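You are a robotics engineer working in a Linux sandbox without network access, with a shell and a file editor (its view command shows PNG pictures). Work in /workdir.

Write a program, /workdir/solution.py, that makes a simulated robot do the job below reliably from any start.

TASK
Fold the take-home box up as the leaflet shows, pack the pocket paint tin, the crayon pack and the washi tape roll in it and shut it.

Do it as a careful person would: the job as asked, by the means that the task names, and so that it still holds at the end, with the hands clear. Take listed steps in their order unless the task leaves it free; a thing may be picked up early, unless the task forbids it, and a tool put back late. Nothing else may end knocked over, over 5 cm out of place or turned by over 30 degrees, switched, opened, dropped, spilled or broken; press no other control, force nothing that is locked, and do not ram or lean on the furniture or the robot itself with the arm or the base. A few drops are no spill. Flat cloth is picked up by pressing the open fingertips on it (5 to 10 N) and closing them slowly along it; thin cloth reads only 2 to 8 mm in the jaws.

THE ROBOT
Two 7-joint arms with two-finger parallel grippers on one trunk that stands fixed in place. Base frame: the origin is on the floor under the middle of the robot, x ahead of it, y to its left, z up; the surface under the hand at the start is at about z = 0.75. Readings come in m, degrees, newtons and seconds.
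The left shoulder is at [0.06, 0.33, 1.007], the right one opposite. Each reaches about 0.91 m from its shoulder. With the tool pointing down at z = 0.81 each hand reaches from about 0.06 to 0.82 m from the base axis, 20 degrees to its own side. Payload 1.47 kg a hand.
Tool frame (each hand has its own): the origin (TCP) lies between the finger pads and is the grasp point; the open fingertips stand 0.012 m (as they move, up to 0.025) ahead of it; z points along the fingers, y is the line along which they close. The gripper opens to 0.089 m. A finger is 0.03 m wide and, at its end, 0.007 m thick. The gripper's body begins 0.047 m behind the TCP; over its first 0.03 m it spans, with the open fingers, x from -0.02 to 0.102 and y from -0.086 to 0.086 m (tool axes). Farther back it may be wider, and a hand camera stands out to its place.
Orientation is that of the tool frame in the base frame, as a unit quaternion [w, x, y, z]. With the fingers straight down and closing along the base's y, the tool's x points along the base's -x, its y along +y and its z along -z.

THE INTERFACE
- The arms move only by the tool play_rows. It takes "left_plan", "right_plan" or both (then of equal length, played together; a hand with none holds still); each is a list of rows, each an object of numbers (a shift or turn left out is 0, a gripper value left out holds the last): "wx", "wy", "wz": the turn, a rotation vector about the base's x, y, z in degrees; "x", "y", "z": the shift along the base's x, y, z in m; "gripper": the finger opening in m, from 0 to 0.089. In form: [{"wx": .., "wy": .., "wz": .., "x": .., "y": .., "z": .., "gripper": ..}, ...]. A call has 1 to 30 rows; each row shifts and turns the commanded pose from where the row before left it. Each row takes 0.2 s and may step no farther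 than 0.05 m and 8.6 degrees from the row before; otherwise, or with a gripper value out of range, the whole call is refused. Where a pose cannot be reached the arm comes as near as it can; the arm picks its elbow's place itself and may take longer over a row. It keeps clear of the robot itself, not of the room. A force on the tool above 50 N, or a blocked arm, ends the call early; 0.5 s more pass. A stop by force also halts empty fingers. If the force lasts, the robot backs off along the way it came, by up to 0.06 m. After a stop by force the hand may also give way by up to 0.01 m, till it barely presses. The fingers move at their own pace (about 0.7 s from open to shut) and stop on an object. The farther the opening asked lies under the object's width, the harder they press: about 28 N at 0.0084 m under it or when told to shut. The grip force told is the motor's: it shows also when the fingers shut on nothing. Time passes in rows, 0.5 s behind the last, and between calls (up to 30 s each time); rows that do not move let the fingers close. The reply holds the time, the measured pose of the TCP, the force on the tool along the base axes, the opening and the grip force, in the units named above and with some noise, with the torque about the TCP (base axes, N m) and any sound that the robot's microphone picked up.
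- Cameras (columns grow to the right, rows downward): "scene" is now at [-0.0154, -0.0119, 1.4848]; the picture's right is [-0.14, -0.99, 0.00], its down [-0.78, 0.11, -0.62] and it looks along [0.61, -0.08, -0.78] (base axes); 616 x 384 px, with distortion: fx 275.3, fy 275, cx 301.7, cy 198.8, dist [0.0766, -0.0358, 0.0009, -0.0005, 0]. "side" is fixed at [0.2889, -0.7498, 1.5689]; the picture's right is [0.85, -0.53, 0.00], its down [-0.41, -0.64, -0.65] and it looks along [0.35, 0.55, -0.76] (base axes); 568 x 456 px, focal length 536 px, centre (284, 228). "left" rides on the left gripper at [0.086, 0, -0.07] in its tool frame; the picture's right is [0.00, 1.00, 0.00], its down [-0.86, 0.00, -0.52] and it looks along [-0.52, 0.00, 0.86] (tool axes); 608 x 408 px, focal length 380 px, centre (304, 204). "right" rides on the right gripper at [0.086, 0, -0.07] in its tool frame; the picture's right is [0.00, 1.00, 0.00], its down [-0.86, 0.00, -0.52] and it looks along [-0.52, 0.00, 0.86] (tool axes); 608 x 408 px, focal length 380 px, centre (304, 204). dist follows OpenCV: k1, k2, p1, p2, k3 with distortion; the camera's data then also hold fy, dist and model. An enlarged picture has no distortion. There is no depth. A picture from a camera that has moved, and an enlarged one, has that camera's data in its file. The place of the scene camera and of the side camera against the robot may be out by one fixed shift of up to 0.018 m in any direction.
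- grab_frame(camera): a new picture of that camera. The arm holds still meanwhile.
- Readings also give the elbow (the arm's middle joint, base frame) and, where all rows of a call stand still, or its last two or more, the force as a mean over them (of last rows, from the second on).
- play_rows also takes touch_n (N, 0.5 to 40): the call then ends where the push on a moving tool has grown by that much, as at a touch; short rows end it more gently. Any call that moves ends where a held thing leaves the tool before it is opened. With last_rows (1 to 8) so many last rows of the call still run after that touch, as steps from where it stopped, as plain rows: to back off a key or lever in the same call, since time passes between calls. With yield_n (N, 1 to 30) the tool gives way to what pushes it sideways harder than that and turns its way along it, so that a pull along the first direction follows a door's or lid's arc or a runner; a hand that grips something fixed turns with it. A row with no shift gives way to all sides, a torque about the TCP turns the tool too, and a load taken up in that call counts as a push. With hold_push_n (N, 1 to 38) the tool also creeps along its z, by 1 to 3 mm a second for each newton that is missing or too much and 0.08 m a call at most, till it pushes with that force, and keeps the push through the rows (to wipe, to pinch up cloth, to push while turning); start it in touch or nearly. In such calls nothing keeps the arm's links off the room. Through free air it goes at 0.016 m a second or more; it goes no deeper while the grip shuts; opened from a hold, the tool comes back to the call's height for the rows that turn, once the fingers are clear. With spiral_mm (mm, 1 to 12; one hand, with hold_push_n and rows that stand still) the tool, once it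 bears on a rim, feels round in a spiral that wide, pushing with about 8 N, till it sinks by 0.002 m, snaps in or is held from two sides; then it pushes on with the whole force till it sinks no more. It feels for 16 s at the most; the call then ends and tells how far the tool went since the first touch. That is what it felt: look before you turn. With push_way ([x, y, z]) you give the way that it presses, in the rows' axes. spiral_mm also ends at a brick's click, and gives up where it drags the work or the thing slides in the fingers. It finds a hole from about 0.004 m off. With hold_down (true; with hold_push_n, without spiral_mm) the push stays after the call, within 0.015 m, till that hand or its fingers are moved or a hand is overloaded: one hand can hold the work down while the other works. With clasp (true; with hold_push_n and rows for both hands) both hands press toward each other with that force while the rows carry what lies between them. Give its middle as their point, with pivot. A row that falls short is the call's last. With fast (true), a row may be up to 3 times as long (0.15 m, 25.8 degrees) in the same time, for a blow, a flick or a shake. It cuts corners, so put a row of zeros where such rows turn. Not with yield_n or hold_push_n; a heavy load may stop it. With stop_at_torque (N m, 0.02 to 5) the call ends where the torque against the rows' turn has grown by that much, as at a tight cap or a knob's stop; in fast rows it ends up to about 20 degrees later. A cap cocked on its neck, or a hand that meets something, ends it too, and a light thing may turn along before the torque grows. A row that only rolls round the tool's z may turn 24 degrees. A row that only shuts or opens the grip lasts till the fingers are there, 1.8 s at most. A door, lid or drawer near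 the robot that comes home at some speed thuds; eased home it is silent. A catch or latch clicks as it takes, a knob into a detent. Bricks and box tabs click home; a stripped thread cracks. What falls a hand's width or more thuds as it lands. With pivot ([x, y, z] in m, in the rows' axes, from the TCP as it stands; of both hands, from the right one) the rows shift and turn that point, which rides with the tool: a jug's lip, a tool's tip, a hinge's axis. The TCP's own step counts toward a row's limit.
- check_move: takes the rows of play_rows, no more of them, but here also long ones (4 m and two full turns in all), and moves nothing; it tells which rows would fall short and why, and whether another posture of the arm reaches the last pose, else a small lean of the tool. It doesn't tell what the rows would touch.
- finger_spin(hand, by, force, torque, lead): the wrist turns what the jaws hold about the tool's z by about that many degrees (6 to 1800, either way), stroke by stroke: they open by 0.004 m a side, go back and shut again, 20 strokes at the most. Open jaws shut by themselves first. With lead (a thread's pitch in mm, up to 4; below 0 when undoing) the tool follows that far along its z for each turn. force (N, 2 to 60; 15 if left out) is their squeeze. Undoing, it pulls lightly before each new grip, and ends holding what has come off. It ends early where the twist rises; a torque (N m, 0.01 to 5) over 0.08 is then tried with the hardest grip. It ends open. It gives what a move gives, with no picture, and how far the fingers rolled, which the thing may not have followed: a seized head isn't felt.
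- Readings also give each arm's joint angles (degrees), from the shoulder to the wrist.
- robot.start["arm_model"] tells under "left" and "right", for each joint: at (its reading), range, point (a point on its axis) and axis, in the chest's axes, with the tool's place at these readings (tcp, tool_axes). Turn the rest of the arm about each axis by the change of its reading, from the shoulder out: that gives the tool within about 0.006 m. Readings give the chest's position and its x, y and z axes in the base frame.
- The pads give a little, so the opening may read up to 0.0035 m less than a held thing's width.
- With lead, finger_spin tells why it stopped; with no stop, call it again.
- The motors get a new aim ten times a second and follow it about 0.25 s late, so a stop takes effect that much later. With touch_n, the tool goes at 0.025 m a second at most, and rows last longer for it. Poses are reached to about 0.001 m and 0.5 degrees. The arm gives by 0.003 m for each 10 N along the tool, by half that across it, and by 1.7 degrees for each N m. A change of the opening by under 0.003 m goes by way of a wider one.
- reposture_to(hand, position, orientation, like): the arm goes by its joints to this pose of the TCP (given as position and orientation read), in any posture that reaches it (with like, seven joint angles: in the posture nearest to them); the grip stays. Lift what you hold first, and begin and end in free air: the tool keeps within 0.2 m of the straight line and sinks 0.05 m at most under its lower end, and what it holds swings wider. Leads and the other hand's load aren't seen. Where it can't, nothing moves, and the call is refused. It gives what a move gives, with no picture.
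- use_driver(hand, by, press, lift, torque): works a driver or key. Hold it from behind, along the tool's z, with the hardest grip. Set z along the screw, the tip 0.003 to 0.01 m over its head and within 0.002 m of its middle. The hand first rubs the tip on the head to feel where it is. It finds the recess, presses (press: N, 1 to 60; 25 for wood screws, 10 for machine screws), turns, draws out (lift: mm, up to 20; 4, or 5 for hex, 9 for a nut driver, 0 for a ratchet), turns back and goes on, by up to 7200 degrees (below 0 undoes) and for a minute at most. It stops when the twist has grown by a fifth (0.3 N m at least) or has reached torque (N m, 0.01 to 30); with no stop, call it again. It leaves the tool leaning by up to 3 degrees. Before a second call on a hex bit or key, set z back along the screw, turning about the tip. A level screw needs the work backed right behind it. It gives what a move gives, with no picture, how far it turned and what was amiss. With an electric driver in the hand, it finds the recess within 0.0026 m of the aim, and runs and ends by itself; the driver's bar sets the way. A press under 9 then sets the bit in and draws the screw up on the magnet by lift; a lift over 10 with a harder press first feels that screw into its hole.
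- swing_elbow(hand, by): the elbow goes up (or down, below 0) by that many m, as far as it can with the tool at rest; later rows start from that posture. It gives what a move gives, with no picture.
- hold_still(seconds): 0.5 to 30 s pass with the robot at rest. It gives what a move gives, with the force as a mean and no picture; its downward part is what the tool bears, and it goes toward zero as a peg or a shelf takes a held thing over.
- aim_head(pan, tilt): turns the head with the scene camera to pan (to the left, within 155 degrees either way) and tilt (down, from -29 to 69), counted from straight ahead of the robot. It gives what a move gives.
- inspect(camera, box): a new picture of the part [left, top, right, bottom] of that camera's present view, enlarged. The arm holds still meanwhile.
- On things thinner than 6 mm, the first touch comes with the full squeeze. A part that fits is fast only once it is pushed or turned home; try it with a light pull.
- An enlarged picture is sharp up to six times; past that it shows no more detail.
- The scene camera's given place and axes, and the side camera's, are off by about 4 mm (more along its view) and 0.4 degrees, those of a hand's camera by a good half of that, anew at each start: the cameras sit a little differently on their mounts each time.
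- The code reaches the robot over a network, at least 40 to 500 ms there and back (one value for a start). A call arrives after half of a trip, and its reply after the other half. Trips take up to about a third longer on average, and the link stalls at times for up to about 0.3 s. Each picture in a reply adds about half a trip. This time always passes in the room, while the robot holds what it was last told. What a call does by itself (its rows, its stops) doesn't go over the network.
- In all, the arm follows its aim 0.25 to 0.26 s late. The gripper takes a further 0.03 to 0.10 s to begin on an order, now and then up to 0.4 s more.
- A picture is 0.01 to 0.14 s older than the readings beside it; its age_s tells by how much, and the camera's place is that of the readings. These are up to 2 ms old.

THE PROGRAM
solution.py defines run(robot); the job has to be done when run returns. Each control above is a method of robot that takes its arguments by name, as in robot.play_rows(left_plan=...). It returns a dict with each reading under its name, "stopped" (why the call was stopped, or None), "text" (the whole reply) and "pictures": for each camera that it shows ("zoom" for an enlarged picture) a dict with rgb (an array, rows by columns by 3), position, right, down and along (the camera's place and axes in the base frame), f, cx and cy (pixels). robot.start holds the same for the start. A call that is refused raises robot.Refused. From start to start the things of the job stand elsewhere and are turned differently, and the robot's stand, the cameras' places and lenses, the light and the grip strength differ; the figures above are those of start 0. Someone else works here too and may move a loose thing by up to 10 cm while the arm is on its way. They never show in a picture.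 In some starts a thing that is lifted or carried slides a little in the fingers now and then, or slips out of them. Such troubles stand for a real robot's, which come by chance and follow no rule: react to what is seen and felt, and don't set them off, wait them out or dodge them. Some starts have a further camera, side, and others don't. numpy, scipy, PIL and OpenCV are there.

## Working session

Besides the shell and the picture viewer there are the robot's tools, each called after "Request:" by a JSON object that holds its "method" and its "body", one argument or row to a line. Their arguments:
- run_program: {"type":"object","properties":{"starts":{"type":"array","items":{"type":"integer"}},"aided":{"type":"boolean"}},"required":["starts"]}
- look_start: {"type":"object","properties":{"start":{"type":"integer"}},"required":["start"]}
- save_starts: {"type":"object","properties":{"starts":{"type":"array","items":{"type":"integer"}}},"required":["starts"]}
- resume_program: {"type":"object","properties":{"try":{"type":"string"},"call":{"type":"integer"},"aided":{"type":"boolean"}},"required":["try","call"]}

Start 0 reads:
t: 0.0
left_position: [0.4485, 0.114, 1.0244]
left_orientation: [0.0, -0.001, 1.0, 0.0]
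left_contact_force: [0.2, 1.1, 0.6]
left_wrist_torque: [0.01, -0.02, -0.02]
left_grip_width: 0.0886
left_gripper_force: 0.0
left_joint angles: [31.9, -6.5, -2.6, 114.6, -0.3, 71.9, -150.6]
left_elbow: [0.0755, 0.3226, 1.3032]
right_position: [0.4075, -0.2194, 1.0485]
right_orientation: [0.0, 0.0, 1.0, 0.0]
right_contact_force: [0.3, -0.2, 0.4]
right_wrist_torque: [-0.04, -0.04, 0.02]
right_grip_width: 0.0889
right_gripper_force: 0.1
right_joint angles: [78.2, -35.8, -45.8, 124.2, -25.0, 83.2, -138.5]
right_elbow: [0.0685, -0.4782, 1.2657]
chest position: [-0.0001, -0.0002, 1.0069]
chest axes: [[1.0, 0.0004, 0.0], [-0.0004, 1.0, 0.0], [0.0, 0.0, 1.0]]
head pan, tilt: [-7.8, 51.7]
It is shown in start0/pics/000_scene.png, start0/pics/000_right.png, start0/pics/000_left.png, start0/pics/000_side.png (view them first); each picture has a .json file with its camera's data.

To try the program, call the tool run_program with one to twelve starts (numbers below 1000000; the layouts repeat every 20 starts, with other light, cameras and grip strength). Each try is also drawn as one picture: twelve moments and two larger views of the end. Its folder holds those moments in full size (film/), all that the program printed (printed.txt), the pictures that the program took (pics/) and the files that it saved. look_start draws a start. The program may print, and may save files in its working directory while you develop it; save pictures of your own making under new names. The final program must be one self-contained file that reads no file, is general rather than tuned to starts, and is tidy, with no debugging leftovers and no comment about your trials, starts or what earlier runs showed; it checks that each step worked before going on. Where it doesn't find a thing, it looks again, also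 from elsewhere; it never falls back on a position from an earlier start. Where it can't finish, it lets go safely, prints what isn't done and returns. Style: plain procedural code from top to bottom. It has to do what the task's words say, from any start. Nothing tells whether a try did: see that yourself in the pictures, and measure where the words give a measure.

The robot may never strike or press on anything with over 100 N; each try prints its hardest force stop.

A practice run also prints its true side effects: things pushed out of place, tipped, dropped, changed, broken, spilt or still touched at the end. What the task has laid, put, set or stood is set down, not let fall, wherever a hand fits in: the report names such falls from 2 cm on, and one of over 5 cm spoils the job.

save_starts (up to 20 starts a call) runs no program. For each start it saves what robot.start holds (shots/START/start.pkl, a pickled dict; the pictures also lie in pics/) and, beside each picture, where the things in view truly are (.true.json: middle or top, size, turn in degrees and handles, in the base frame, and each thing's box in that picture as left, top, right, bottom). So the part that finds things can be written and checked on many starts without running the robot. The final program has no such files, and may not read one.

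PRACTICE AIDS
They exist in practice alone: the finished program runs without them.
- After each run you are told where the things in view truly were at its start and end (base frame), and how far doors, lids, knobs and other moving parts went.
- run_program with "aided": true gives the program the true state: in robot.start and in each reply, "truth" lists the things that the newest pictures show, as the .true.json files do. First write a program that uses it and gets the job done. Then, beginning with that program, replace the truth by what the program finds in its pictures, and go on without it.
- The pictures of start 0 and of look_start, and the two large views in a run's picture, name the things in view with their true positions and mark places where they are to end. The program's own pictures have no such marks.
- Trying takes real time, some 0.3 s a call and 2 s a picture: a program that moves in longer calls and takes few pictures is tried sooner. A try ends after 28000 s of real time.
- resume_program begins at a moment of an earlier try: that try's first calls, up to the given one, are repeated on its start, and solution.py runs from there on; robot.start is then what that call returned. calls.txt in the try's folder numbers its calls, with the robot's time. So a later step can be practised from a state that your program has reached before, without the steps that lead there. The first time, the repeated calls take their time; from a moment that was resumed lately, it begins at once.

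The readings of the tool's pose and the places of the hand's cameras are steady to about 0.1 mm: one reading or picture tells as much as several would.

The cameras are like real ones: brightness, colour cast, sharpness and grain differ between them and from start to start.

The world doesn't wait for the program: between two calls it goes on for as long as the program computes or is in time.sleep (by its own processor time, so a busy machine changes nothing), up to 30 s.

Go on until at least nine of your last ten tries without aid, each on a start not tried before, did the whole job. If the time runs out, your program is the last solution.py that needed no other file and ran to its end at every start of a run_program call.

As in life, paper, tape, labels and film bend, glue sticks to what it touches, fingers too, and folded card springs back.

```bash
cd /workdir; ls -laR . | head -50; cat start0/pics/*.json; nproc; free -g
```

```text
.:
total 16
drwxr-xr-x  4 agent agent 4096 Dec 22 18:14 .
drwxr-xr-x 22 root  root  4096 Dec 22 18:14 ..
drwxr-xr-x  2 agent agent 4096 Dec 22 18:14 pics
drwxr-xr-x  3 agent agent 4096 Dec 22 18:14 start0

./pics:
total 8
drwxr-xr-x 2 agent agent 4096 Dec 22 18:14 .
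drwxr-xr-x 4 agent agent 4096 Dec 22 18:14 ..

./start0:
total 12
drwxr-xr-x 3 agent agent 4096 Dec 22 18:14 .
drwxr-xr-x 4 agent agent 4096 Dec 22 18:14 ..
drwxr-xr-x 2 agent agent 4096 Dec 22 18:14 pics

./start0/pics:
total 1324
drwxr-xr-x 2 agent agent   4096 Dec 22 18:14 .
drwxr-xr-x 3 agent agent   4096 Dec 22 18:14 ..
-rw-r--r-- 1 agent agent    195 Jan  1  1970 000_left.json
-rw-r--r-- 1 agent agent 305189 Jan  1  1970 000_left.png
-rw-r--r-- 1 agent agent    190 Jan  1  1970 000_right.json
-rw-r--r-- 1 agent agent 313661 Jan  1  1970 000_right.png
-rw-r--r-- 1 agent agent    278 Jan  1  1970 000_scene.json
-rw-r--r-- 1 agent agent 322073 Jan  1  1970 000_scene.png
-rw-r--r-- 1 agent agent    198 Jan  1  1970 000_side.json
-rw-r--r-- 1 agent agent 384713 Jan  1  1970 000_side.png
{"position": [0.3634, 0.1137, 1.0947], "right": [-0.0011, 1.0, -0.0015], "down": [0.8554, 0.0017, 0.518], "along": [0.518, -0.0007, -0.8554], "f": 380.5, "cx": 304.0, "cy": 204.0, "age_s": 0.041}{"position": [0.3213, -0.22, 1.1198], "right": [0.0, 1.0, -0.0014], "down": [0.855, 0.0007, 0.5186], "along": [0.5186, -0.0012, -0.855], "f": 380.5, "cx": 304.0, "cy": 204.0, "age_s": 0.039}{"position": [-0.0154, -0.0119, 1.4848], "right": [-0.135, -0.9908, 0.0], "down": [-0.7774, 0.1059, -0.6201], "along": [0.6144, -0.0837, -0.7845], "f": 275.3, "cx": 301.7, "cy": 198.8, "fy": 275.0, "dist": [0.0766, -0.0358, 0.0009, -0.0005, 0], "model": "radial", "age_s": 0.04}{"position": [0.2889, -0.7498, 1.5689], "right": [0.846, -0.5332, 0.0], "down": [-0.4059, -0.6439, -0.6485], "along": [0.3458, 0.5487, -0.7612], "f": 536.4, "cx": 284.0, "cy": 228.0, "age_s": 0.064}2
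               total        used        free      shared  buff/cache   available
Mem:               3           0           3           0           0           3
Swap:              0           0           0
```

View /workdir/start0/pics/000_scene.png

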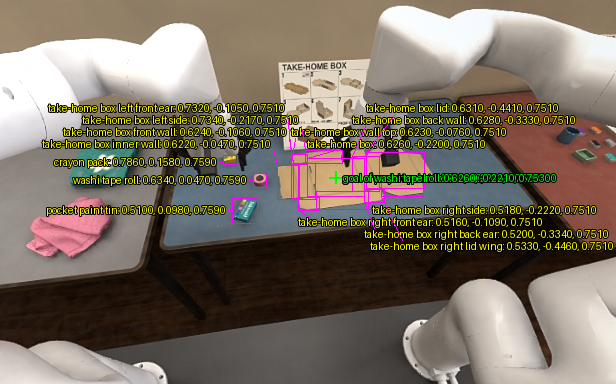

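View /workdir/start0/pics/000_right.png

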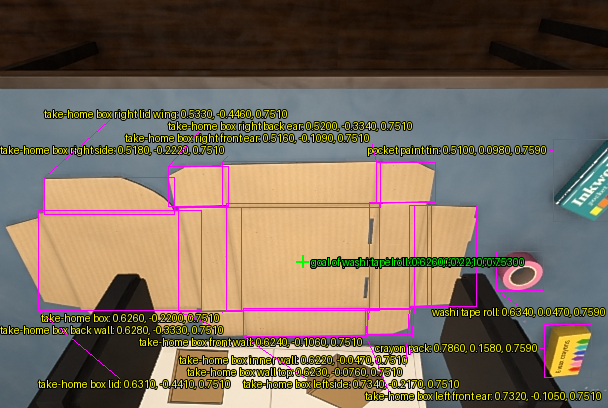

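View /workdir/start0/pics/000_left.png

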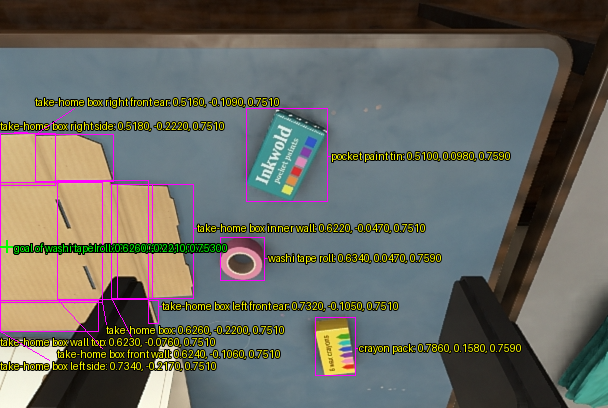

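View /workdir/start0/pics/000_side.png

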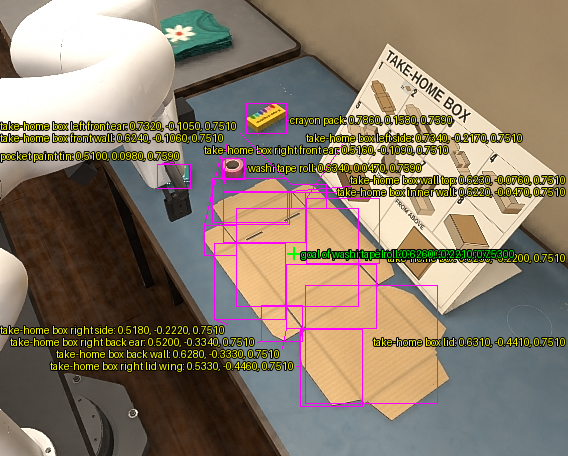

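Request:
{"method": "save_starts", "body": {
  "starts": [0,1,2,3,4,5,6,7,8,9,10,11,12,13,14,15,16,17,18,19]
}}

```text
shots/0: start.pkl, pics/000_scene.true.json, pics/000_right.true.json, pics/000_left.true.json, pics/000_side.true.json
shots/1: start.pkl, pics/000_scene.true.json, pics/000_right.true.json, pics/000_left.true.json, pics/000_side.true.json
shots/2: start.pkl, pics/000_scene.true.json, pics/000_right.true.json, pics/000_left.true.json, pics/000_side.true.json
shots/3: start.pkl, pics/000_scene.true.json, pics/000_right.true.json, pics/000_left.true.json, pics/000_side.true.json
shots/4: start.pkl, pics/000_scene.true.json, pics/000_right.true.json, pics/000_left.true.json, pics/000_side.true.json
shots/5: start.pkl, pics/000_scene.true.json, pics/000_right.true.json, pics/000_left.true.json, pics/000_side.true.json
shots/6: start.pkl, pics/000_scene.true.json, pics/000_right.true.json, pics/000_left.true.json, pics/000_side.true.json
shots/7: start.pkl, pics/000_scene.true.json, pics/000_right.true.json, pics/000_left.true.json, pics/000_side.true.json
shots/8: start.pkl, pics/000_scene.true.json, pics/000_right.true.json, pics/000_left.true.json, pics/000_side.true.json
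shots/9: start.pkl, pics/000_scene.true.json, pics/000_right.true.json, pics/000_left.true.json, pics/000_side.true.json
shots/10: start.pkl, pics/000_scene.true.json, pics/000_right.true.json, pics/000_left.true.json, pics/000_side.true.json
shots/11: start.pkl, pics/000_scene.true.json, pics/000_right.true.json, pics/000_left.true.json, pics/000_side.true.json
shots/12: start.pkl, pics/000_scene.true.json, pics/000_right.true.json, pics/000_left.true.json, pics/000_side.true.json
shots/13: start.pkl, pics/000_scene.true.json, pics/000_right.true.json, pics/000_left.true.json, pics/000_side.true.json
shots/14: start.pkl, pics/000_scene.true.json, pics/000_right.true.json, pics/000_left.true.json, pics/000_side.true.json
shots/15: start.pkl, pics/000_scene.true.json, pics/000_right.true.json, pics/000_left.true.json, pics/000_side.true.json
shots/16: start.pkl, pics/000_scene.true.json, pics/000_right.true.json, pics/000_left.true.json, pics/000_side.true.json
shots/17: start.pkl, pics/000_scene.true.json, pics/000_right.true.json, pics/000_left.true.json, pics/000_side.true.json
shots/18: start.pkl, pics/000_scene.true.json, pics/000_right.true.json, pics/000_left.true.json, pics/000_side.true.json
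shots/19: start.pkl, pics/000_scene.true.json, pics/000_right.true.json, pics/000_left.true.json, pics/000_side.true.json
```

```bash
cd /workdir; ls shots/0 shots/0/pics; for f in shots/0/pics/*.true.json; do echo $f; cat $f; echo; done; python3 -c "
import pickle
d=pickle.load(open('shots/0/start.pkl','rb'))
for k,v in d.items():
    if k=='pictures': print(k, {a:list(b.keys()) for a,b in v.items()})
    else: print(k, repr(v))
"; python3 -V; pip list 2>/dev/null
```

```text
shots/0:
pics
start.pkl

shots/0/pics:
000_left.json
000_left.png
000_left.true.json
000_right.json
000_right.png
000_right.true.json
000_scene.json
000_scene.png
000_scene.true.json
000_side.json
000_side.png
000_side.true.json
shots/0/pics/000_left.true.json
{"time_s": 0.0, "things": [{"name": "take-home box", "centre": [0.626, -0.22, 0.751], "size": [0.163, 0.173, 0.003], "yaw": -179.0, "tilt": 0, "foot_top_z": [0.75, 0.753], "box": [0, 182, 102, 302]}, {"name": "pocket paint tin", "centre": [0.51, 0.098, 0.759], "size": [0.08, 0.05, 0.018], "yaw": 156.0, "tilt": 0, "foot_top_z": [0.75, 0.768], "box": [246, 108, 327, 201]}, {"name": "take-home box inside", "top": [0.626, -0.221, 0.753], "size": [0.136, 0.136], "yaw": -179.0}, {"name": "crayon pack", "centre": [0.786, 0.158, 0.759], "size": [0.09, 0.042, 0.018], "yaw": -171.0, "tilt": 0, "foot_top_z": [0.75, 0.768], "box": [315, 317, 355, 375]}, {"name": "washi tape roll", "centre": [0.634, 0.047, 0.759], "size": [0.046, 0.046, 0.019], "yaw": -111.0, "tilt": 0, "foot_top_z": [0.75, 0.769], "box": [220, 237, 264, 280]}, {"name": "take-home box right side", "centre": [0.518, -0.222, 0.751], "moves": "turns", "axis": [-0.02, 1.0, 0.0], "pivot": [0.545, -0.221, 0.751], "now": -0.0, "shut_open": [90.0, 0.0], "box": [0, 133, 55, 185]}, {"name": "take-home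 box right front ear", "centre": [0.516, -0.109, 0.751], "handles": [[0.519, -0.087, 0.751]], "moves": "turns", "axis": [1.0, 0.02, 0.0], "pivot": [0.515, -0.139, 0.751], "now": -0.0, "shut_open": [90.0, 0.0], "box": [35, 134, 113, 181]}, {"name": "take-home box right back ear", "centre": [0.52, -0.334, 0.751], "handles": [[0.525, -0.357, 0.751]], "moves": "turns", "axis": [-1.0, -0.02, 0.0], "pivot": [0.519, -0.305, 0.751], "now": 0.0, "shut_open": [90.0, 0.0]}, {"name": "take-home box inner wall", "centre": [0.622, -0.047, 0.751], "handles": [[0.622, -0.029, 0.751]], "moves": "turns", "axis": [1.0, 0.02, 0.0], "pivot": [0.623, -0.073, 0.751], "now": -0.0, "shut_open": [90.0, 0.0], "box": [117, 184, 193, 298]}, {"name": "take-home box wall top", "centre": [0.623, -0.076, 0.751], "moves": "turns", "axis": [1.0, 0.02, 0.0], "pivot": [0.623, -0.08, 0.751], "now": -0.0, "shut_open": [90.0, 0.0], "box": [111, 184, 152, 298]}, {"name": "take-home box front wall", "centre": [0.624, -0.106, 0.751], "moves": "turns", "axis": [1.0, 0.02, 0.0], "pivot": [0.624, -0.133, 0.751], "now": -0.0, "shut_open": [90.0, 0.0], "box": [57, 180, 148, 299]}, {"name": "take-home box back wall", "centre": [0.628, -0.333, 0.751], "moves": "turns", "axis": [-1.0, -0.02, 0.0], "pivot": [0.628, -0.306, 0.751], "now": -0.0, "shut_open": [90.0, 0.0]}, {"name": "take-home box right lid wing", "centre": [0.533, -0.446, 0.751], "handles": [[0.517, -0.459, 0.751]], "moves": "turns", "axis": [-0.02, 1.0, 0.0], "pivot": [0.554, -0.443, 0.751], "now": 0.0, "shut_open": [90.0, 0.0]}, {"name": "take-home box lid", "centre": [0.631, -0.441, 0.751], "moves": "turns", "axis": [-1.0, -0.02, 0.0], "pivot": [0.629, -0.359, 0.751], "now": 0.0, "shut_open": [90.0, 0.0]}, {"name": "take-home box left side", "centre": [0.734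, -0.217, 0.751], "moves": "turns", "axis": [0.02, -1.0, 0.0], "pivot": [0.707, -0.218, 0.751], "now": -0.0, "shut_open": [90.0, 0.0], "box": [0, 300, 98, 331]}, {"name": "take-home box left front ear", "centre": [0.732, -0.105, 0.751], "handles": [[0.721, -0.082, 0.751]], "moves": "turns", "axis": [1.0, 0.02, 0.0], "pivot": [0.733, -0.134, 0.751], "now": -0.0, "shut_open": [90.0, 0.0], "box": [148, 300, 158, 323]}]}
shots/0/pics/000_right.true.json
{"time_s": 0.0, "things": [{"name": "take-home box", "centre": [0.626, -0.22, 0.751], "size": [0.163, 0.173, 0.003], "yaw": -179.0, "tilt": 0, "foot_top_z": [0.75, 0.753], "box": [226, 203, 379, 310]}, {"name": "pocket paint tin", "centre": [0.51, 0.098, 0.759], "size": [0.08, 0.05, 0.018], "yaw": 156.0, "tilt": 0, "foot_top_z": [0.75, 0.768], "box": [553, 139, 608, 221]}, {"name": "take-home box inside", "top": [0.626, -0.221, 0.753], "size": [0.136, 0.136], "yaw": -179.0}, {"name": "crayon pack", "centre": [0.786, 0.158, 0.759], "size": [0.09, 0.042, 0.018], "yaw": -171.0, "tilt": 0, "foot_top_z": [0.75, 0.768], "box": [544, 324, 591, 377]}, {"name": "washi tape roll", "centre": [0.634, 0.047, 0.759], "size": [0.046, 0.046, 0.019], "yaw": -111.0, "tilt": 0, "foot_top_z": [0.75, 0.769], "box": [496, 251, 543, 290]}, {"name": "take-home box right side", "centre": [0.518, -0.222, 0.751], "moves": "turns", "axis": [-0.02, 1.0, 0.0], "pivot": [0.545, -0.221, 0.751], "now": -0.0, "shut_open": [90.0, 0.0], "box": [222, 161, 380, 207]}, {"name": "take-home box right front ear", "centre": [0.516, -0.109, 0.751], "handles": [[0.519, -0.087, 0.751]], "moves": "turns", "axis": [1.0, 0.02, 0.0], "pivot": [0.515, -0.139, 0.751], "now": -0.0, "shut_open": [90.0, 0.0], "box": [376, 162, 435, 202]}, {"name": "take-home box right back ear",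 "centre": [0.52, -0.334, 0.751], "handles": [[0.525, -0.357, 0.751]], "moves": "turns", "axis": [-1.0, -0.02, 0.0], "pivot": [0.519, -0.305, 0.751], "now": 0.0, "shut_open": [90.0, 0.0], "box": [168, 166, 228, 206]}, {"name": "take-home box inner wall", "centre": [0.622, -0.047, 0.751], "handles": [[0.622, -0.029, 0.751]], "moves": "turns", "axis": [1.0, 0.02, 0.0], "pivot": [0.623, -0.073, 0.751], "now": -0.0, "shut_open": [90.0, 0.0], "box": [414, 205, 476, 306]}, {"name": "take-home box wall top", "centre": [0.623, -0.076, 0.751], "moves": "turns", "axis": [1.0, 0.02, 0.0], "pivot": [0.623, -0.08, 0.751], "now": -0.0, "shut_open": [90.0, 0.0], "box": [409, 205, 431, 306]}, {"name": "take-home box front wall", "centre": [0.624, -0.106, 0.751], "moves": "turns", "axis": [1.0, 0.02, 0.0], "pivot": [0.624, -0.133, 0.751], "now": -0.0, "shut_open": [90.0, 0.0], "box": [369, 202, 427, 309]}, {"name": "take-home box back wall", "centre": [0.628, -0.333, 0.751], "moves": "turns", "axis": [-1.0, -0.02, 0.0], "pivot": [0.628, -0.306, 0.751], "now": -0.0, "shut_open": [90.0, 0.0], "box": [178, 207, 241, 311]}, {"name": "take-home box right lid wing", "centre": [0.533, -0.446, 0.751], "handles": [[0.517, -0.459, 0.751]], "moves": "turns", "axis": [-0.02, 1.0, 0.0], "pivot": [0.554, -0.443, 0.751], "now": 0.0, "shut_open": [90.0, 0.0], "box": [44, 177, 174, 214]}, {"name": "take-home box lid", "centre": [0.631, -0.441, 0.751], "moves": "turns", "axis": [-1.0, -0.02, 0.0], "pivot": [0.629, -0.359, 0.751], "now": 0.0, "shut_open": [90.0, 0.0], "box": [38, 210, 201, 310]}, {"name": "take-home box left side", "centre": [0.734, -0.217, 0.751], "moves": "turns", "axis": [0.02, -1.0, 0.0], "pivot": [0.707, -0.218, 0.751], "now": -0.0, "shut_open": [90.0, 0.0], "box": [243, 308, 367, 336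]}, {"name": "take-home box left front ear", "centre": [0.732, -0.105, 0.751], "handles": [[0.721, -0.082, 0.751]], "moves": "turns", "axis": [1.0, 0.02, 0.0], "pivot": [0.733, -0.134, 0.751], "now": -0.0, "shut_open": [90.0, 0.0], "box": [365, 308, 411, 334]}]}
shots/0/pics/000_scene.true.json
{"time_s": 0.0, "things": [{"name": "take-home box", "centre": [0.626, -0.22, 0.751], "size": [0.163, 0.173, 0.003], "yaw": -179.0, "tilt": 0, "foot_top_z": [0.75, 0.753], "box": [307, 158, 364, 196]}, {"name": "pocket paint tin", "centre": [0.51, 0.098, 0.759], "size": [0.08, 0.05, 0.018], "yaw": 156.0, "tilt": 0, "foot_top_z": [0.75, 0.768], "box": [232, 198, 257, 223]}, {"name": "take-home box inside", "top": [0.626, -0.221, 0.753], "size": [0.136, 0.136], "yaw": -179.0}, {"name": "crayon pack", "centre": [0.786, 0.158, 0.759], "size": [0.09, 0.042, 0.018], "yaw": -171.0, "tilt": 0, "foot_top_z": [0.75, 0.768], "box": [223, 155, 237, 164]}, {"name": "washi tape roll", "centre": [0.634, 0.047, 0.759], "size": [0.046, 0.046, 0.019], "yaw": -111.0, "tilt": 0, "foot_top_z": [0.75, 0.769], "box": [253, 173, 266, 187]}, {"name": "take-home box right side", "centre": [0.518, -0.222, 0.751], "moves": "turns", "axis": [-0.02, 1.0, 0.0], "pivot": [0.545, -0.221, 0.751], "now": -0.0, "shut_open": [90.0, 0.0], "box": [316, 191, 368, 209]}, {"name": "take-home box right front ear", "centre": [0.516, -0.109, 0.751], "handles": [[0.519, -0.087, 0.751]], "moves": "turns", "axis": [1.0, 0.02, 0.0], "pivot": [0.515, -0.139, 0.751], "now": -0.0, "shut_open": [90.0, 0.0], "box": [298, 197, 319, 210]}, {"name": "take-home box right back ear", "centre": [0.52, -0.334, 0.751], "handles": [[0.525, -0.357, 0.751]], "moves": "turns", "axis": [-1.0, -0.02, 0.0], "pivot": [0.519, -0.305, 0.751], "now": 0.0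, "shut_open": [90.0, 0.0], "box": [364, 189, 384, 202]}, {"name": "take-home box inner wall", "centre": [0.622, -0.047, 0.751], "handles": [[0.622, -0.029, 0.751]], "moves": "turns", "axis": [1.0, 0.02, 0.0], "pivot": [0.623, -0.073, 0.751], "now": -0.0, "shut_open": [90.0, 0.0], "box": [277, 165, 298, 199]}, {"name": "take-home box wall top", "centre": [0.623, -0.076, 0.751], "moves": "turns", "axis": [1.0, 0.02, 0.0], "pivot": [0.623, -0.08, 0.751], "now": -0.0, "shut_open": [90.0, 0.0], "box": [291, 164, 299, 198]}, {"name": "take-home box front wall", "centre": [0.624, -0.106, 0.751], "moves": "turns", "axis": [1.0, 0.02, 0.0], "pivot": [0.624, -0.133, 0.751], "now": -0.0, "shut_open": [90.0, 0.0], "box": [293, 163, 315, 199]}, {"name": "take-home box back wall", "centre": [0.628, -0.333, 0.751], "moves": "turns", "axis": [-1.0, -0.02, 0.0], "pivot": [0.628, -0.306, 0.751], "now": -0.0, "shut_open": [90.0, 0.0], "box": [352, 156, 379, 191]}, {"name": "take-home box right lid wing", "centre": [0.533, -0.446, 0.751], "handles": [[0.517, -0.459, 0.751]], "moves": "turns", "axis": [-0.02, 1.0, 0.0], "pivot": [0.554, -0.443, 0.751], "now": 0.0, "shut_open": [90.0, 0.0], "box": [381, 182, 423, 196]}, {"name": "take-home box lid", "centre": [0.631, -0.441, 0.751], "moves": "turns", "axis": [-1.0, -0.02, 0.0], "pivot": [0.629, -0.359, 0.751], "now": 0.0, "shut_open": [90.0, 0.0], "box": [366, 152, 424, 188]}, {"name": "take-home box left side", "centre": [0.734, -0.217, 0.751], "moves": "turns", "axis": [0.02, -1.0, 0.0], "pivot": [0.707, -0.218, 0.751], "now": -0.0, "shut_open": [90.0, 0.0], "box": [305, 150, 342, 163]}, {"name": "take-home box left front ear", "centre": [0.732, -0.105, 0.751], "handles": [[0.721, -0.082, 0.751]], "moves": "turns", "axis": [1.0, 0.02, 0.0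], "pivot": [0.733, -0.134, 0.751], "now": -0.0, "shut_open": [90.0, 0.0], "box": [291, 154, 307, 164]}]}
shots/0/pics/000_side.true.json
{"time_s": 0.0, "things": [{"name": "take-home box", "centre": [0.626, -0.22, 0.751], "size": [0.163, 0.173, 0.003], "yaw": -179.0, "tilt": 0, "foot_top_z": [0.75, 0.753], "box": [236, 208, 358, 306]}, {"name": "pocket paint tin", "centre": [0.51, 0.098, 0.759], "size": [0.08, 0.05, 0.018], "yaw": 156.0, "tilt": 0, "foot_top_z": [0.75, 0.768], "box": [157, 164, 190, 188]}, {"name": "take-home box inside", "top": [0.626, -0.221, 0.753], "size": [0.136, 0.136], "yaw": -179.0}, {"name": "crayon pack", "centre": [0.786, 0.158, 0.759], "size": [0.09, 0.042, 0.018], "yaw": -171.0, "tilt": 0, "foot_top_z": [0.75, 0.768], "box": [246, 103, 286, 133]}, {"name": "washi tape roll", "centre": [0.634, 0.047, 0.759], "size": [0.046, 0.046, 0.019], "yaw": -111.0, "tilt": 0, "foot_top_z": [0.75, 0.769], "box": [222, 158, 244, 179]}, {"name": "take-home box right side", "centre": [0.518, -0.222, 0.751], "moves": "turns", "axis": [-0.02, 1.0, 0.0], "pivot": [0.545, -0.221, 0.751], "now": -0.0, "shut_open": [90.0, 0.0], "box": [214, 243, 285, 319]}, {"name": "take-home box right front ear", "centre": [0.516, -0.109, 0.751], "handles": [[0.519, -0.087, 0.751]], "moves": "turns", "axis": [1.0, 0.02, 0.0], "pivot": [0.515, -0.139, 0.751], "now": -0.0, "shut_open": [90.0, 0.0], "box": [204, 225, 236, 255]}, {"name": "take-home box right back ear", "centre": [0.52, -0.334, 0.751], "handles": [[0.525, -0.357, 0.751]], "moves": "turns", "axis": [-1.0, -0.02, 0.0], "pivot": [0.519, -0.305, 0.751], "now": 0.0, "shut_open": [90.0, 0.0], "box": [261, 305, 302, 341]}, {"name": "take-home box inner wall", "centre": [0.622, -0.047, 0.751], "handles": [[0.622, -0.029,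 0.751]], "moves": "turns", "axis": [1.0, 0.02, 0.0], "pivot": [0.623, -0.073, 0.751], "now": -0.0, "shut_open": [90.0, 0.0], "box": [212, 178, 287, 222]}, {"name": "take-home box wall top", "centre": [0.623, -0.076, 0.751], "moves": "turns", "axis": [1.0, 0.02, 0.0], "pivot": [0.623, -0.08, 0.751], "now": -0.0, "shut_open": [90.0, 0.0], "box": [223, 191, 289, 224]}, {"name": "take-home box front wall", "centre": [0.624, -0.106, 0.751], "moves": "turns", "axis": [1.0, 0.02, 0.0], "pivot": [0.624, -0.133, 0.751], "now": -0.0, "shut_open": [90.0, 0.0], "box": [223, 192, 305, 242]}, {"name": "take-home box back wall", "centre": [0.628, -0.333, 0.751], "moves": "turns", "axis": [-1.0, -0.02, 0.0], "pivot": [0.628, -0.306, 0.751], "now": -0.0, "shut_open": [90.0, 0.0], "box": [286, 264, 376, 328]}, {"name": "take-home box right lid wing", "centre": [0.533, -0.446, 0.751], "handles": [[0.517, -0.459, 0.751]], "moves": "turns", "axis": [-0.02, 1.0, 0.0], "pivot": [0.554, -0.443, 0.751], "now": 0.0, "shut_open": [90.0, 0.0], "box": [300, 329, 362, 406]}, {"name": "take-home box lid", "centre": [0.631, -0.441, 0.751], "moves": "turns", "axis": [-1.0, -0.02, 0.0], "pivot": [0.629, -0.359, 0.751], "now": 0.0, "shut_open": [90.0, 0.0], "box": [305, 285, 437, 403]}, {"name": "take-home box left side", "centre": [0.734, -0.217, 0.751], "moves": "turns", "axis": [0.02, -1.0, 0.0], "pivot": [0.707, -0.218, 0.751], "now": -0.0, "shut_open": [90.0, 0.0], "box": [306, 198, 379, 263]}, {"name": "take-home box left front ear", "centre": [0.732, -0.105, 0.751], "handles": [[0.721, -0.082, 0.751]], "moves": "turns", "axis": [1.0, 0.02, 0.0], "pivot": [0.733, -0.134, 0.751], "now": -0.0, "shut_open": [90.0, 0.0], "box": [291, 184, 326, 208]}]}
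stopped None
text 't: 0.0\nleft_position: [0.4485, 0.114, 1.0244]\nleft_orientation: [0.0, -0.001, 1.0, 0.0]\nleft_contact_force: [0.2, 1.1, 0.6]\nleft_wrist_torque: [0.01, -0.02, -0.02]\nleft_grip_width: 0.0886\nleft_gripper_force: 0.0\nleft_joint angles: [31.9, -6.5, -2.6, 114.6, -0.3, 71.9, -150.6]\nleft_elbow: [0.0755, 0.3226, 1.3032]\nright_position: [0.4075, -0.2194, 1.0485]\nright_orientation: [0.0, 0.0, 1.0, 0.0]\nright_contact_force: [0.3, -0.2, 0.4]\nright_wrist_torque: [-0.04, -0.04, 0.02]\nright_grip_width: 0.0889\nright_gripper_force: 0.1\nright_joint angles: [78.2, -35.8, -45.8, 124.2, -25.0, 83.2, -138.5]\nright_elbow: [0.0685, -0.4782, 1.2657]\nchest position: [-0.0001, -0.0002, 1.0069]\nchest axes: [[1.0, 0.0004, 0.0], [-0.0004, 1.0, 0.0], [0.0, 0.0, 1.0]]\nhead pan, tilt: [-7.8, 51.7]'
t 0.0
left_position [0.4485, 0.114, 1.0244]
left_orientation [0.0, -0.001, 1.0, 0.0]
left_contact_force [0.2, 1.1, 0.6]
left_wrist_torque [0.01, -0.02, -0.02]
left_grip_width 0.0886
left_gripper_force 0.0
left_joint angles [31.9, -6.5, -2.6, 114.6, -0.3, 71.9, -150.6]
left_elbow [0.0755, 0.3226, 1.3032]
right_position [0.4075, -0.2194, 1.0485]
right_orientation [0.0, 0.0, 1.0, 0.0]
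right_contact_force [0.3, -0.2, 0.4]
right_wrist_torque [-0.04, -0.04, 0.02]
right_grip_width 0.0889
right_gripper_force 0.1
right_joint angles [78.2, -35.8, -45.8, 124.2, -25.0, 83.2, -138.5]
right_elbow [0.0685, -0.4782, 1.2657]
chest position [-0.0001, -0.0002, 1.0069]
chest axes [[1.0, 0.0004, 0.0], [-0.0004, 1.0, 0.0], [0.0, 0.0, 1.0]]
head pan, tilt [-7.8, 51.7]
pictures {'scene': ['position', 'right', 'down', 'along', 'f', 'cx', 'cy', 'fy', 'dist', 'model', 'age_s', 'rgb'], 'right': ['position', 'right', 'down', 'along', 'f', 'cx', 'cy', 'age_s', 'rgb'], 'left': ['position', 'right', 'down', 'along', 'f', 'cx', 'cy', 'age_s', 'rgb'], 'side': ['position', 'right', 'down', 'along', 'f', 'cx', 'cy', 'age_s', 'rgb']}
arm_model {'left': {'at': [31.85, -6.49, -2.62, 114.63, -0.31, 71.86, -150.63], 'range': [[-175.0, 175.0], [-116.0, 118.0], [-175.0, 175.0], [-3.0, 181.0], [-175.0, 175.0], [-95.0, 178.0], [-175.0, 175.0]], 'point': [[0.06, 0.33, 0.0], [0.06, 0.33, 0.0], [0.0319, 0.3475, 0.2911], [0.0774, 0.322, 0.2971], [0.3824, 0.1511, 0.2641], [0.3824, 0.1511, 0.2641], [0.4486, 0.1138, 0.1671]], 'axis': [[0.0, 0.0, -1.0], [0.5277, 0.8494, 0.0], [0.096, -0.0597, -0.9936], [0.4885, 0.8725, -0.0052], [-0.8284, 0.4657, 0.3114], [0.49, 0.8717, 0.0], [0.0, 0.0001, 1.0]], 'slides': [False, False, False, False, False, False, False], 'tcp': [0.4486, 0.1138, 0.0173], 'tool_axes': [[-1.0, -0.0005, 0.0], [-0.0005, 1.0, -0.0001], [0.0, -0.0001, -1.0]]}, 'right': {'at': [78.2, -35.76, -45.78, 124.16, -25.0, 83.18, -138.46], 'range': [[-175.0, 175.0], [-116.0, 118.0], [-175.0, 175.0], [-3.0, 181.0], [-175.0, 175.0], [-95.0, 178.0], [-175.0, 175.0]], 'point': [[0.06, -0.33, 0.0], [0.06, -0.33, 0.0], [0.025, -0.4976, 0.2378], [0.0679, -0.4762, 0.2592], [0.3504, -0.2697, 0.2884], [0.3504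, -0.2697, 0.2884], [0.4074, -0.2194, 0.1914]], 'axis': [[0.0, 0.0, 1.0], [-0.9789, 0.2045, 0.0], [-0.1195, -0.572, 0.8115], [-0.5637, 0.7119, 0.4188], [0.7434, 0.6583, -0.1184], [-0.663, 0.7486, -0.0009], [0.0008, -0.0005, -1.0]], 'slides': [False, False, False, False, False, False, False], 'tcp': [0.4075, -0.2194, 0.0416], 'tool_axes': [[-1.0, 0.0002, -0.0008], [0.0002, 1.0, -0.0005], [0.0008, -0.0005, -1.0]]}}
Python 3.13.15
```

```bash
cd /workdir; cat > solution.py <<'EOF'
import numpy as np
from PIL import Image
def run(robot):
    print(robot.start.keys())
    import json
    print(json.dumps(robot.start.get('truth'), indent=0)[:100])
    r = robot.inspect(camera='scene', box=[270,50,380,150])
    print(r['text'])
    r = robot.inspect(camera='side', box=[300,30,568,320])
    r = robot.inspect(camera='side', box=[330,40,460,170])
    r = robot.inspect(camera='side', box=[400,100,540,240])
    r = robot.inspect(camera='side', box=[370,180,510,320])
    r = robot.inspect(camera='right', box=[0,130,300,350])
    r = robot.inspect(camera='right', box=[250,130,550,350])
EOF
python3 - <<'EOF'
import pickle, numpy as np, json, glob
from PIL import Image
ims=[]
for s in range(20):
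    d=pickle.load(open(f'shots/{s}/start.pkl','rb'))
    T={}
    for f in glob.glob(f'shots/{s}/pics/*.true.json'):
        for t in json.load(open(f))['things']: T[t['name']]=t
    print(s, list(d['pictures'].keys()), d['left_position'], d['right_position'], d['chest position'], d['head pan, tilt'])
    for n in ['take-home box','pocket paint tin','crayon pack','washi tape roll']:
        if n in T: print('    ',n,T[n]['centre'],T[n]['size'],T[n]['yaw'])
    print('    ', [n for n in T if not n.startswith('take-home') and n not in ['pocket paint tin','crayon pack','washi tape roll']])
    ims.append(d['pictures']['scene']['rgb'])
for k in range(4):
    sub=ims[k*6:(k+1)*6]
    while len(sub)<6: sub.append(np.zeros_like(ims[0]))
    Image.fromarray(np.vstack([np.hstack(sub[i*2:i*2+2]) for i in range(3)])).save(f'pics/ov{k}.png')
EOF
```

```text
0 ['scene', 'right', 'left', 'side'] [0.4485, 0.114, 1.0244] [0.4075, -0.2194, 1.0485] [-0.0001, -0.0002, 1.0069] [-7.8, 51.7]
     take-home box [0.626, -0.22, 0.751] [0.163, 0.173, 0.003] -179.0
     pocket paint tin [0.51, 0.098, 0.759] [0.08, 0.05, 0.018] 156.0
     crayon pack [0.786, 0.158, 0.759] [0.09, 0.042, 0.018] -171.0
     washi tape roll [0.634, 0.047, 0.759] [0.046, 0.046, 0.019] -111.0
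     []
1 ['scene', 'right', 'left', 'side'] [0.4729, 0.1606, 0.9849] [0.4249, -0.1835, 1.027] [0.0, 0.0002, 1.0072] [-5.8, 55.3]
     take-home box [0.473, -0.179, 0.751] [0.163, 0.173, 0.003] 141.0
     pocket paint tin [0.453, 0.156, 0.759] [0.08, 0.05, 0.018] -111.0
     crayon pack [0.603, 0.113, 0.759] [0.09, 0.042, 0.018] -110.0
     washi tape roll [0.384, 0.069, 0.759] [0.046, 0.046, 0.019] -89.0
     []
2 ['scene', 'right', 'left', 'side'] [0.4516, 0.1012, 0.996] [0.4005, -0.2319, 1.0523] [0.0, 0.0, 1.0072] [-15.5, 54.1]
     take-home box [0.533, -0.229, 0.751] [0.163, 0.173, 0.003] -164.0
     pocket paint tin [0.55, 0.133, 0.759] [0.08, 0.05, 0.018] -97.0
     crayon pack [0.7, -0.055, 0.759] [0.09, 0.042, 0.018] -79.0
     washi tape roll [0.468, 0.024, 0.759] [0.046, 0.046, 0.019] -5.0
     []
3 ['scene', 'right', 'left', 'side'] [0.385, 0.072, 1.0529] [0.4437, -0.3265, 1.0263] [-0.0, -0.0002, 1.007] [-14.9, 56.4]
     take-home box [0.555, -0.304, 0.751] [0.163, 0.173, 0.003] -179.0
     pocket paint tin [0.383, 0.116, 0.759] [0.08, 0.05, 0.018] -26.0
     crayon pack [0.497, 0.159, 0.759] [0.09, 0.042, 0.018] -34.0
     washi tape roll [0.548, -0.05, 0.759] [0.046, 0.046, 0.019] -12.0
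     []
4 ['scene', 'right', 'left', 'side'] [0.3775, 0.105, 1.0732] [0.4227, -0.1885, 1.0167] [0.0002, 0.0002, 1.007] [-10.8, 54.3]
     take-home box [0.51, -0.161, 0.751] [0.163, 0.173, 0.003] -161.0
     pocket paint tin [0.434, 0.136, 0.759] [0.08, 0.05, 0.018] -32.0
     crayon pack [0.727, 0.046, 0.759] [0.09, 0.042, 0.018] -42.0
     washi tape roll [0.593, 0.108, 0.759] [0.046, 0.046, 0.019] 42.0
     []
5 ['scene', 'right', 'left', 'side'] [0.4357, 0.1558, 1.0429] [0.3609, -0.1517, 1.09] [0.0001, -0.0001, 1.007] [-4.2, 57.0]
     take-home box [0.506, -0.105, 0.751] [0.163, 0.173, 0.003] -172.0
     pocket paint tin [0.598, 0.121, 0.759] [0.08, 0.05, 0.018] 28.0
     crayon pack [0.393, 0.154, 0.759] [0.09, 0.042, 0.018] 177.0
     washi tape roll [0.354, 0.072, 0.759] [0.046, 0.046, 0.019] -161.0
     []
6 ['scene', 'right', 'left', 'side'] [0.4378, 0.3062, 1.0161] [0.3908, -0.0246, 1.091] [0.0001, -0.0, 1.007] [6.5, 59.8]
     take-home box [0.329, -0.009, 0.751] [0.163, 0.173, 0.003] 177.0
     pocket paint tin [0.358, 0.286, 0.759] [0.08, 0.05, 0.018] -119.0
     crayon pack [0.534, 0.259, 0.759] [0.09, 0.042, 0.018] -67.0
     washi tape roll [0.545, 0.153, 0.759] [0.046, 0.046, 0.019] 142.0
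     []
7 ['scene', 'right', 'left', 'side'] [0.4064, 0.2215, 1.0914] [0.4524, -0.097, 1.0374] [0.0, -0.0001, 1.0071] [-6.5, 55.9]
     take-home box [0.469, -0.135, 0.751] [0.163, 0.173, 0.003] 164.0
     pocket paint tin [0.474, 0.206, 0.759] [0.08, 0.05, 0.018] 72.0
     crayon pack [0.673, 0.22, 0.759] [0.09, 0.042, 0.018] 165.0
     washi tape roll [0.373, 0.112, 0.759] [0.046, 0.046, 0.019] 45.0
     []
8 ['scene', 'right', 'left', 'side'] [0.3594, 0.1558, 1.0902] [0.4184, -0.1982, 1.0378] [0.0001, -0.0001, 1.007] [-3.7, 53.9]
     take-home box [0.521, -0.175, 0.751] [0.163, 0.173, 0.003] 175.0
     pocket paint tin [0.538, 0.287, 0.759] [0.08, 0.05, 0.018] -56.0
     crayon pack [0.581, 0.148, 0.759] [0.09, 0.042, 0.018] -72.0
     washi tape roll [0.493, 0.088, 0.759] [0.046, 0.046, 0.019] 75.0
     []
9 ['scene', 'right', 'left', 'side'] [0.4424, 0.1357, 1.0181] [0.4029, -0.2278, 1.0716] [-0.0001, 0.0001, 1.007] [4.3, 57.0]
     take-home box [0.473, -0.188, 0.751] [0.163, 0.173, 0.003] 172.0
     pocket paint tin [0.507, 0.24, 0.759] [0.08, 0.05, 0.018] -123.0
     crayon pack [0.544, 0.082, 0.759] [0.09, 0.042, 0.018] -95.0
     washi tape roll [0.415, 0.09, 0.759] [0.046, 0.046, 0.019] -125.0
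     []
10 ['scene', 'right', 'left', 'side'] [0.4227, 0.1883, 1.0666] [0.4141, -0.2066, 1.0205] [0.0001, 0.0001, 1.0069] [-3.8, 52.4]
     take-home box [0.516, -0.171, 0.751] [0.163, 0.173, 0.003] 155.0
     pocket paint tin [0.467, 0.125, 0.759] [0.08, 0.05, 0.018] -51.0
     crayon pack [0.692, 0.108, 0.759] [0.09, 0.042, 0.018] -137.0
     washi tape roll [0.629, 0.201, 0.759] [0.046, 0.046, 0.019] 63.0
     []
11 ['scene', 'right', 'left', 'side'] [0.4541, 0.089, 0.995] [0.3776, -0.3163, 1.0852] [0.0, 0.0001, 1.007] [-9.9, 58.2]
     take-home box [0.43, -0.298, 0.751] [0.163, 0.173, 0.003] -169.0
     pocket paint tin [0.39, 0.173, 0.759] [0.08, 0.05, 0.018] -114.0
     crayon pack [0.566, -0.051, 0.759] [0.09, 0.042, 0.018] 10.0
     washi tape roll [0.297, -0.018, 0.759] [0.046, 0.046, 0.019] 42.0
     []
12 ['scene', 'right', 'left', 'side'] [0.4614, 0.2692, 1.0042] [0.4306, -0.1702, 1.0439] [-0.0002, 0.0, 1.0069] [-4.6, 55.6]
     take-home box [0.452, -0.082, 0.751] [0.163, 0.173, 0.003] -166.0
     pocket paint tin [0.487, 0.203, 0.759] [0.08, 0.05, 0.018] 154.0
     crayon pack [0.686, 0.113, 0.759] [0.09, 0.042, 0.018] -118.0
     washi tape roll [0.363, 0.16, 0.759] [0.046, 0.046, 0.019] -82.0
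     []
13 ['scene', 'right', 'left', 'side'] [0.4819, 0.2305, 0.9889] [0.4151, -0.2048, 1.0776] [0.0001, -0.0, 1.0071] [9.4, 53.3]
     take-home box [0.565, -0.163, 0.751] [0.163, 0.173, 0.003] -170.0
     pocket paint tin [0.445, 0.148, 0.759] [0.08, 0.05, 0.018] -5.0
     crayon pack [0.614, 0.158, 0.759] [0.09, 0.042, 0.018] 79.0
     washi tape roll [0.561, 0.303, 0.759] [0.046, 0.046, 0.019] -30.0
     []
14 ['scene', 'right', 'left', 'side'] [0.3784, 0.1012, 1.0694] [0.4433, -0.2175, 0.9941] [0.0001, -0.0002, 1.007] [-9.9, 58.8]
     take-home box [0.447, -0.215, 0.751] [0.163, 0.173, 0.003] 164.0
     pocket paint tin [0.424, 0.073, 0.759] [0.08, 0.05, 0.018] 156.0
     crayon pack [0.539, 0.148, 0.759] [0.09, 0.042, 0.018] 42.0
     washi tape roll [0.32, 0.08, 0.759] [0.046, 0.046, 0.019] 12.0
     []
15 ['scene', 'right', 'left', 'side'] [0.5766, 0.2619, 0.9984] [0.4004, -0.2319, 1.033] [-0.0001, 0.0001, 1.0071] [6.4, 54.1]
     take-home box [0.534, -0.188, 0.751] [0.163, 0.173, 0.003] -176.0
     pocket paint tin [0.459, 0.109, 0.759] [0.08, 0.05, 0.018] 85.0
     crayon pack [0.596, 0.254, 0.759] [0.09, 0.042, 0.018] 3.0
     washi tape roll [0.615, 0.07, 0.759] [0.046, 0.046, 0.019] -56.0
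     []
16 ['scene', 'right', 'left', 'side'] [0.3872, 0.2536, 1.0914] [0.4587, -0.0602, 1.0244] [-0.0, 0.0, 1.0069] [16.1, 58.6]
     take-home box [0.397, -0.087, 0.751] [0.163, 0.173, 0.003] 158.0
     pocket paint tin [0.412, 0.322, 0.759] [0.08, 0.05, 0.018] -126.0
     crayon pack [0.562, 0.312, 0.759] [0.09, 0.042, 0.018] 35.0
     washi tape roll [0.351, 0.167, 0.759] [0.046, 0.046, 0.019] -43.0
     ['box leaflet']
17 ['scene', 'right', 'left', 'side'] [0.4005, 0.2321, 1.0373] [0.4534, -0.0916, 0.9834] [-0.0001, 0.0002, 1.0071] [13.9, 57.9]
     take-home box [0.426, -0.091, 0.751] [0.163, 0.173, 0.003] -176.0
     pocket paint tin [0.6, 0.184, 0.759] [0.08, 0.05, 0.018] 176.0
     crayon pack [0.458, 0.234, 0.759] [0.09, 0.042, 0.018] 96.0
     washi tape roll [0.328, 0.152, 0.759] [0.046, 0.046, 0.019] -96.0
     ['box leaflet']
18 ['scene', 'right', 'left', 'side'] [0.3929, 0.2445, 1.0531] [0.3878, -0.0535, 1.0747] [0.0, 0.0001, 1.0068] [4.4, 61.2]
     take-home box [0.437, -0.002, 0.751] [0.163, 0.173, 0.003] -179.0
     pocket paint tin [0.483, 0.27, 0.759] [0.08, 0.05, 0.018] -160.0
     crayon pack [0.258, 0.113, 0.759] [0.09, 0.042, 0.018] -72.0
     washi tape roll [0.317, 0.206, 0.759] [0.046, 0.046, 0.019] -91.0
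     []
19 ['scene', 'right', 'left', 'side'] [0.4433, 0.1325, 0.9817] [0.4274, -0.3202, 1.0329] [0.0002, 0.0, 1.007] [-12.7, 50.9]
     take-home box [0.582, -0.269, 0.751] [0.163, 0.173, 0.003] 165.0
     pocket paint tin [0.568, 0.116, 0.759] [0.08, 0.05, 0.018] -138.0
     crayon pack [0.687, 0.01, 0.759] [0.09, 0.042, 0.018] 154.0
     washi tape roll [0.515, 0.012, 0.759] [0.046, 0.046, 0.019] -104.0
     []
```

Request:
{"method": "run_program", "body": {
  "starts": [0],
  "aided": true
}}

```text
start 0: the program ran to its end; ended at 2 s after 7 calls; force stops 0; side effects: none; picture: runs/002_start0/film.png
truly, at the start (base frame, m): take-home box middle [0.626, -0.22, 0.751], turned -179.0 degrees; pocket paint tin middle [0.51, 0.098, 0.759], turned 156.0 degrees; take-home box inside top [0.626, -0.221, 0.753], turned -179.0 degrees; crayon pack middle [0.786, 0.158, 0.759], turned -171.0 degrees; washi tape roll middle [0.634, 0.047, 0.759], turned -111.0 degrees; take-home box right side middle [0.518, -0.222, 0.751], turned to -0.0 degrees (shut 90.0, open 0.0); take-home box right front ear middle [0.516, -0.109, 0.751], turned to -0.0 degrees (shut 90.0, open 0.0); take-home box right back ear middle [0.52, -0.334, 0.751], turned to 0.0 degrees (shut 90.0, open 0.0); take-home box inner wall middle [0.622, -0.047, 0.751], turned to -0.0 degrees (shut 90.0, open 0.0); take-home box wall top middle [0.623, -0.076, 0.751], turned to -0.0 degrees (shut 90.0, open 0.0); take-home box front wall middle [0.624, -0.106, 0.751], turned to -0.0 degrees (shut 90.0, open 0.0); take-home box back wall middle [0.628, -0.333, 0.751], turned to -0.0 degrees (shut 90.0, open 0.0); take-home box right lid wing middle [0.533, -0.446, 0.751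], turned to 0.0 degrees (shut 90.0, open 0.0); take-home box lid middle [0.631, -0.441, 0.751], turned to 0.0 degrees (shut 90.0, open 0.0); take-home box left side middle [0.734, -0.217, 0.751], turned to -0.0 degrees (shut 90.0, open 0.0); take-home box left front ear middle [0.732, -0.105, 0.751], turned to -0.0 degrees (shut 90.0, open 0.0)
truly, at the end (base frame, m): take-home box middle [0.626, -0.22, 0.751], turned -179.0 degrees; pocket paint tin middle [0.51, 0.098, 0.759], turned 156.0 degrees; take-home box inside top [0.626, -0.221, 0.753], turned -179.0 degrees; crayon pack middle [0.786, 0.158, 0.759], turned -171.0 degrees; washi tape roll middle [0.634, 0.047, 0.759], turned -111.0 degrees; take-home box right side middle [0.518, -0.222, 0.751], turned to -0.0 degrees (shut 90.0, open 0.0); take-home box right front ear middle [0.516, -0.109, 0.751], turned to -0.0 degrees (shut 90.0, open 0.0); take-home box right back ear middle [0.52, -0.334, 0.751], turned to 0.0 degrees (shut 90.0, open 0.0); take-home box inner wall middle [0.622, -0.047, 0.751], turned to -0.0 degrees (shut 90.0, open 0.0); take-home box wall top middle [0.623, -0.076, 0.751], turned to -0.0 degrees (shut 90.0, open 0.0); take-home box front wall middle [0.624, -0.106, 0.751], turned to -0.0 degrees (shut 90.0, open 0.0); take-home box back wall middle [0.628, -0.333, 0.751], turned to -0.0 degrees (shut 90.0, open 0.0); take-home box right lid wing middle [0.533, -0.446, 0.751], turned to 0.0 degrees (shut 90.0, open 0.0); take-home box lid middle [0.631, -0.441, 0.751], turned to 0.0 degrees (shut 90.0, open 0.0); take-home box left side middle [0.734, -0.217, 0.751], turned to -0.0 degrees (shut 90.0, open 0.0); take-home box left front ear middle [0.732, -0.105, 0.751],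 turned to -0.0 degrees (shut 90.0, open 0.0)
truly, parts that move: take-home box right side turns from 90 (shut) to 0 (open) degrees: -0 at the start, -0 to -0 on the way, -0 at the end; take-home box right front ear turns from 90 (shut) to 0 (open) degrees: -0 at the start, -0 to -0 on the way, -0 at the end; take-home box right back ear turns from 90 (shut) to 0 (open) degrees: 0 at the start, 0 to 0 on the way, 0 at the end; take-home box inner wall turns from 90 (shut) to 0 (open) degrees: -0 at the start, -0 to -0 on the way, -0 at the end; take-home box wall top turns from 90 (shut) to 0 (open) degrees: -0 at the start, -0 to -0 on the way, -0 at the end; take-home box front wall turns from 90 (shut) to 0 (open) degrees: -0 at the start, -0 to -0 on the way, -0 at the end; take-home box back wall turns from 90 (shut) to 0 (open) degrees: -0 at the start, -0 to -0 on the way, -0 at the end; take-home box right lid wing turns from 90 (shut) to 0 (open) degrees: 0 at the start, 0 to 0 on the way, 0 at the end
dict_keys(['stopped', 'text', 't', 'left_position', 'left_orientation', 'left_contact_force', 'left_wrist_torque', 'left_grip_width', 'left_gripper_force', 'left_joint angles', 'left_elbow', 'right_position', 'right_orientation', 'right_contact_force', 'right_wrist_torque', 'right_grip_width', 'right_gripper_force', 'right_joint angles', 'right_elbow', 'chest position', 'chest axes', 'head pan, tilt', 'truth', 'pictures', 'arm_model'])
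[
{
"name": "take-home box",
"centre": [
0.626,
-0.22,
0.751
],
"size": [
0.163,
0.173,
0.003
],
"ya
3.93 times; it has an f, cx and cy of its own
```

```bash
cd /workdir; ls -R runs/002_start0; cat runs/002_start0/printed.txt runs/002_start0/calls.txt
```

```text
runs/002_start0:
calls.txt
film
film.png
pics
printed.txt
solution.py

runs/002_start0/film:
00_0s.png
01_0s.png
02_0s.png
03_0s.png
04_0s.png
05_0s.png
06_2s.png
07_2s.png
08_2s.png
09_2s.png
10_2s.png
11_2s.png

runs/002_start0/pics:
000_left.json
000_left.png
000_right.json
000_right.png
000_scene.json
000_scene.png
000_side.json
000_side.png
001_zoom.json
001_zoom.png
002_zoom.json
002_zoom.png
003_zoom.json
003_zoom.png
004_zoom.json
004_zoom.png
005_zoom.json
005_zoom.png
006_zoom.json
006_zoom.png
007_zoom.json
007_zoom.png
dict_keys(['stopped', 'text', 't', 'left_position', 'left_orientation', 'left_contact_force', 'left_wrist_torque', 'left_grip_width', 'left_gripper_force', 'left_joint angles', 'left_elbow', 'right_position', 'right_orientation', 'right_contact_force', 'right_wrist_torque', 'right_grip_width', 'right_gripper_force', 'right_joint angles', 'right_elbow', 'chest position', 'chest axes', 'head pan, tilt', 'truth', 'pictures', 'arm_model'])
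[
{
"name": "take-home box",
"centre": [
0.626,
-0.22,
0.751
],
"size": [
0.163,
0.173,
0.003
],
"ya
3.93 times; it has an f, cx and cy of its own
1 0.1 s inspect
2 0.3 s inspect
3 0.6 s inspect
4 0.8 s inspect
5 1.0 s inspect
6 1.2 s inspect
7 1.5 s inspect
```

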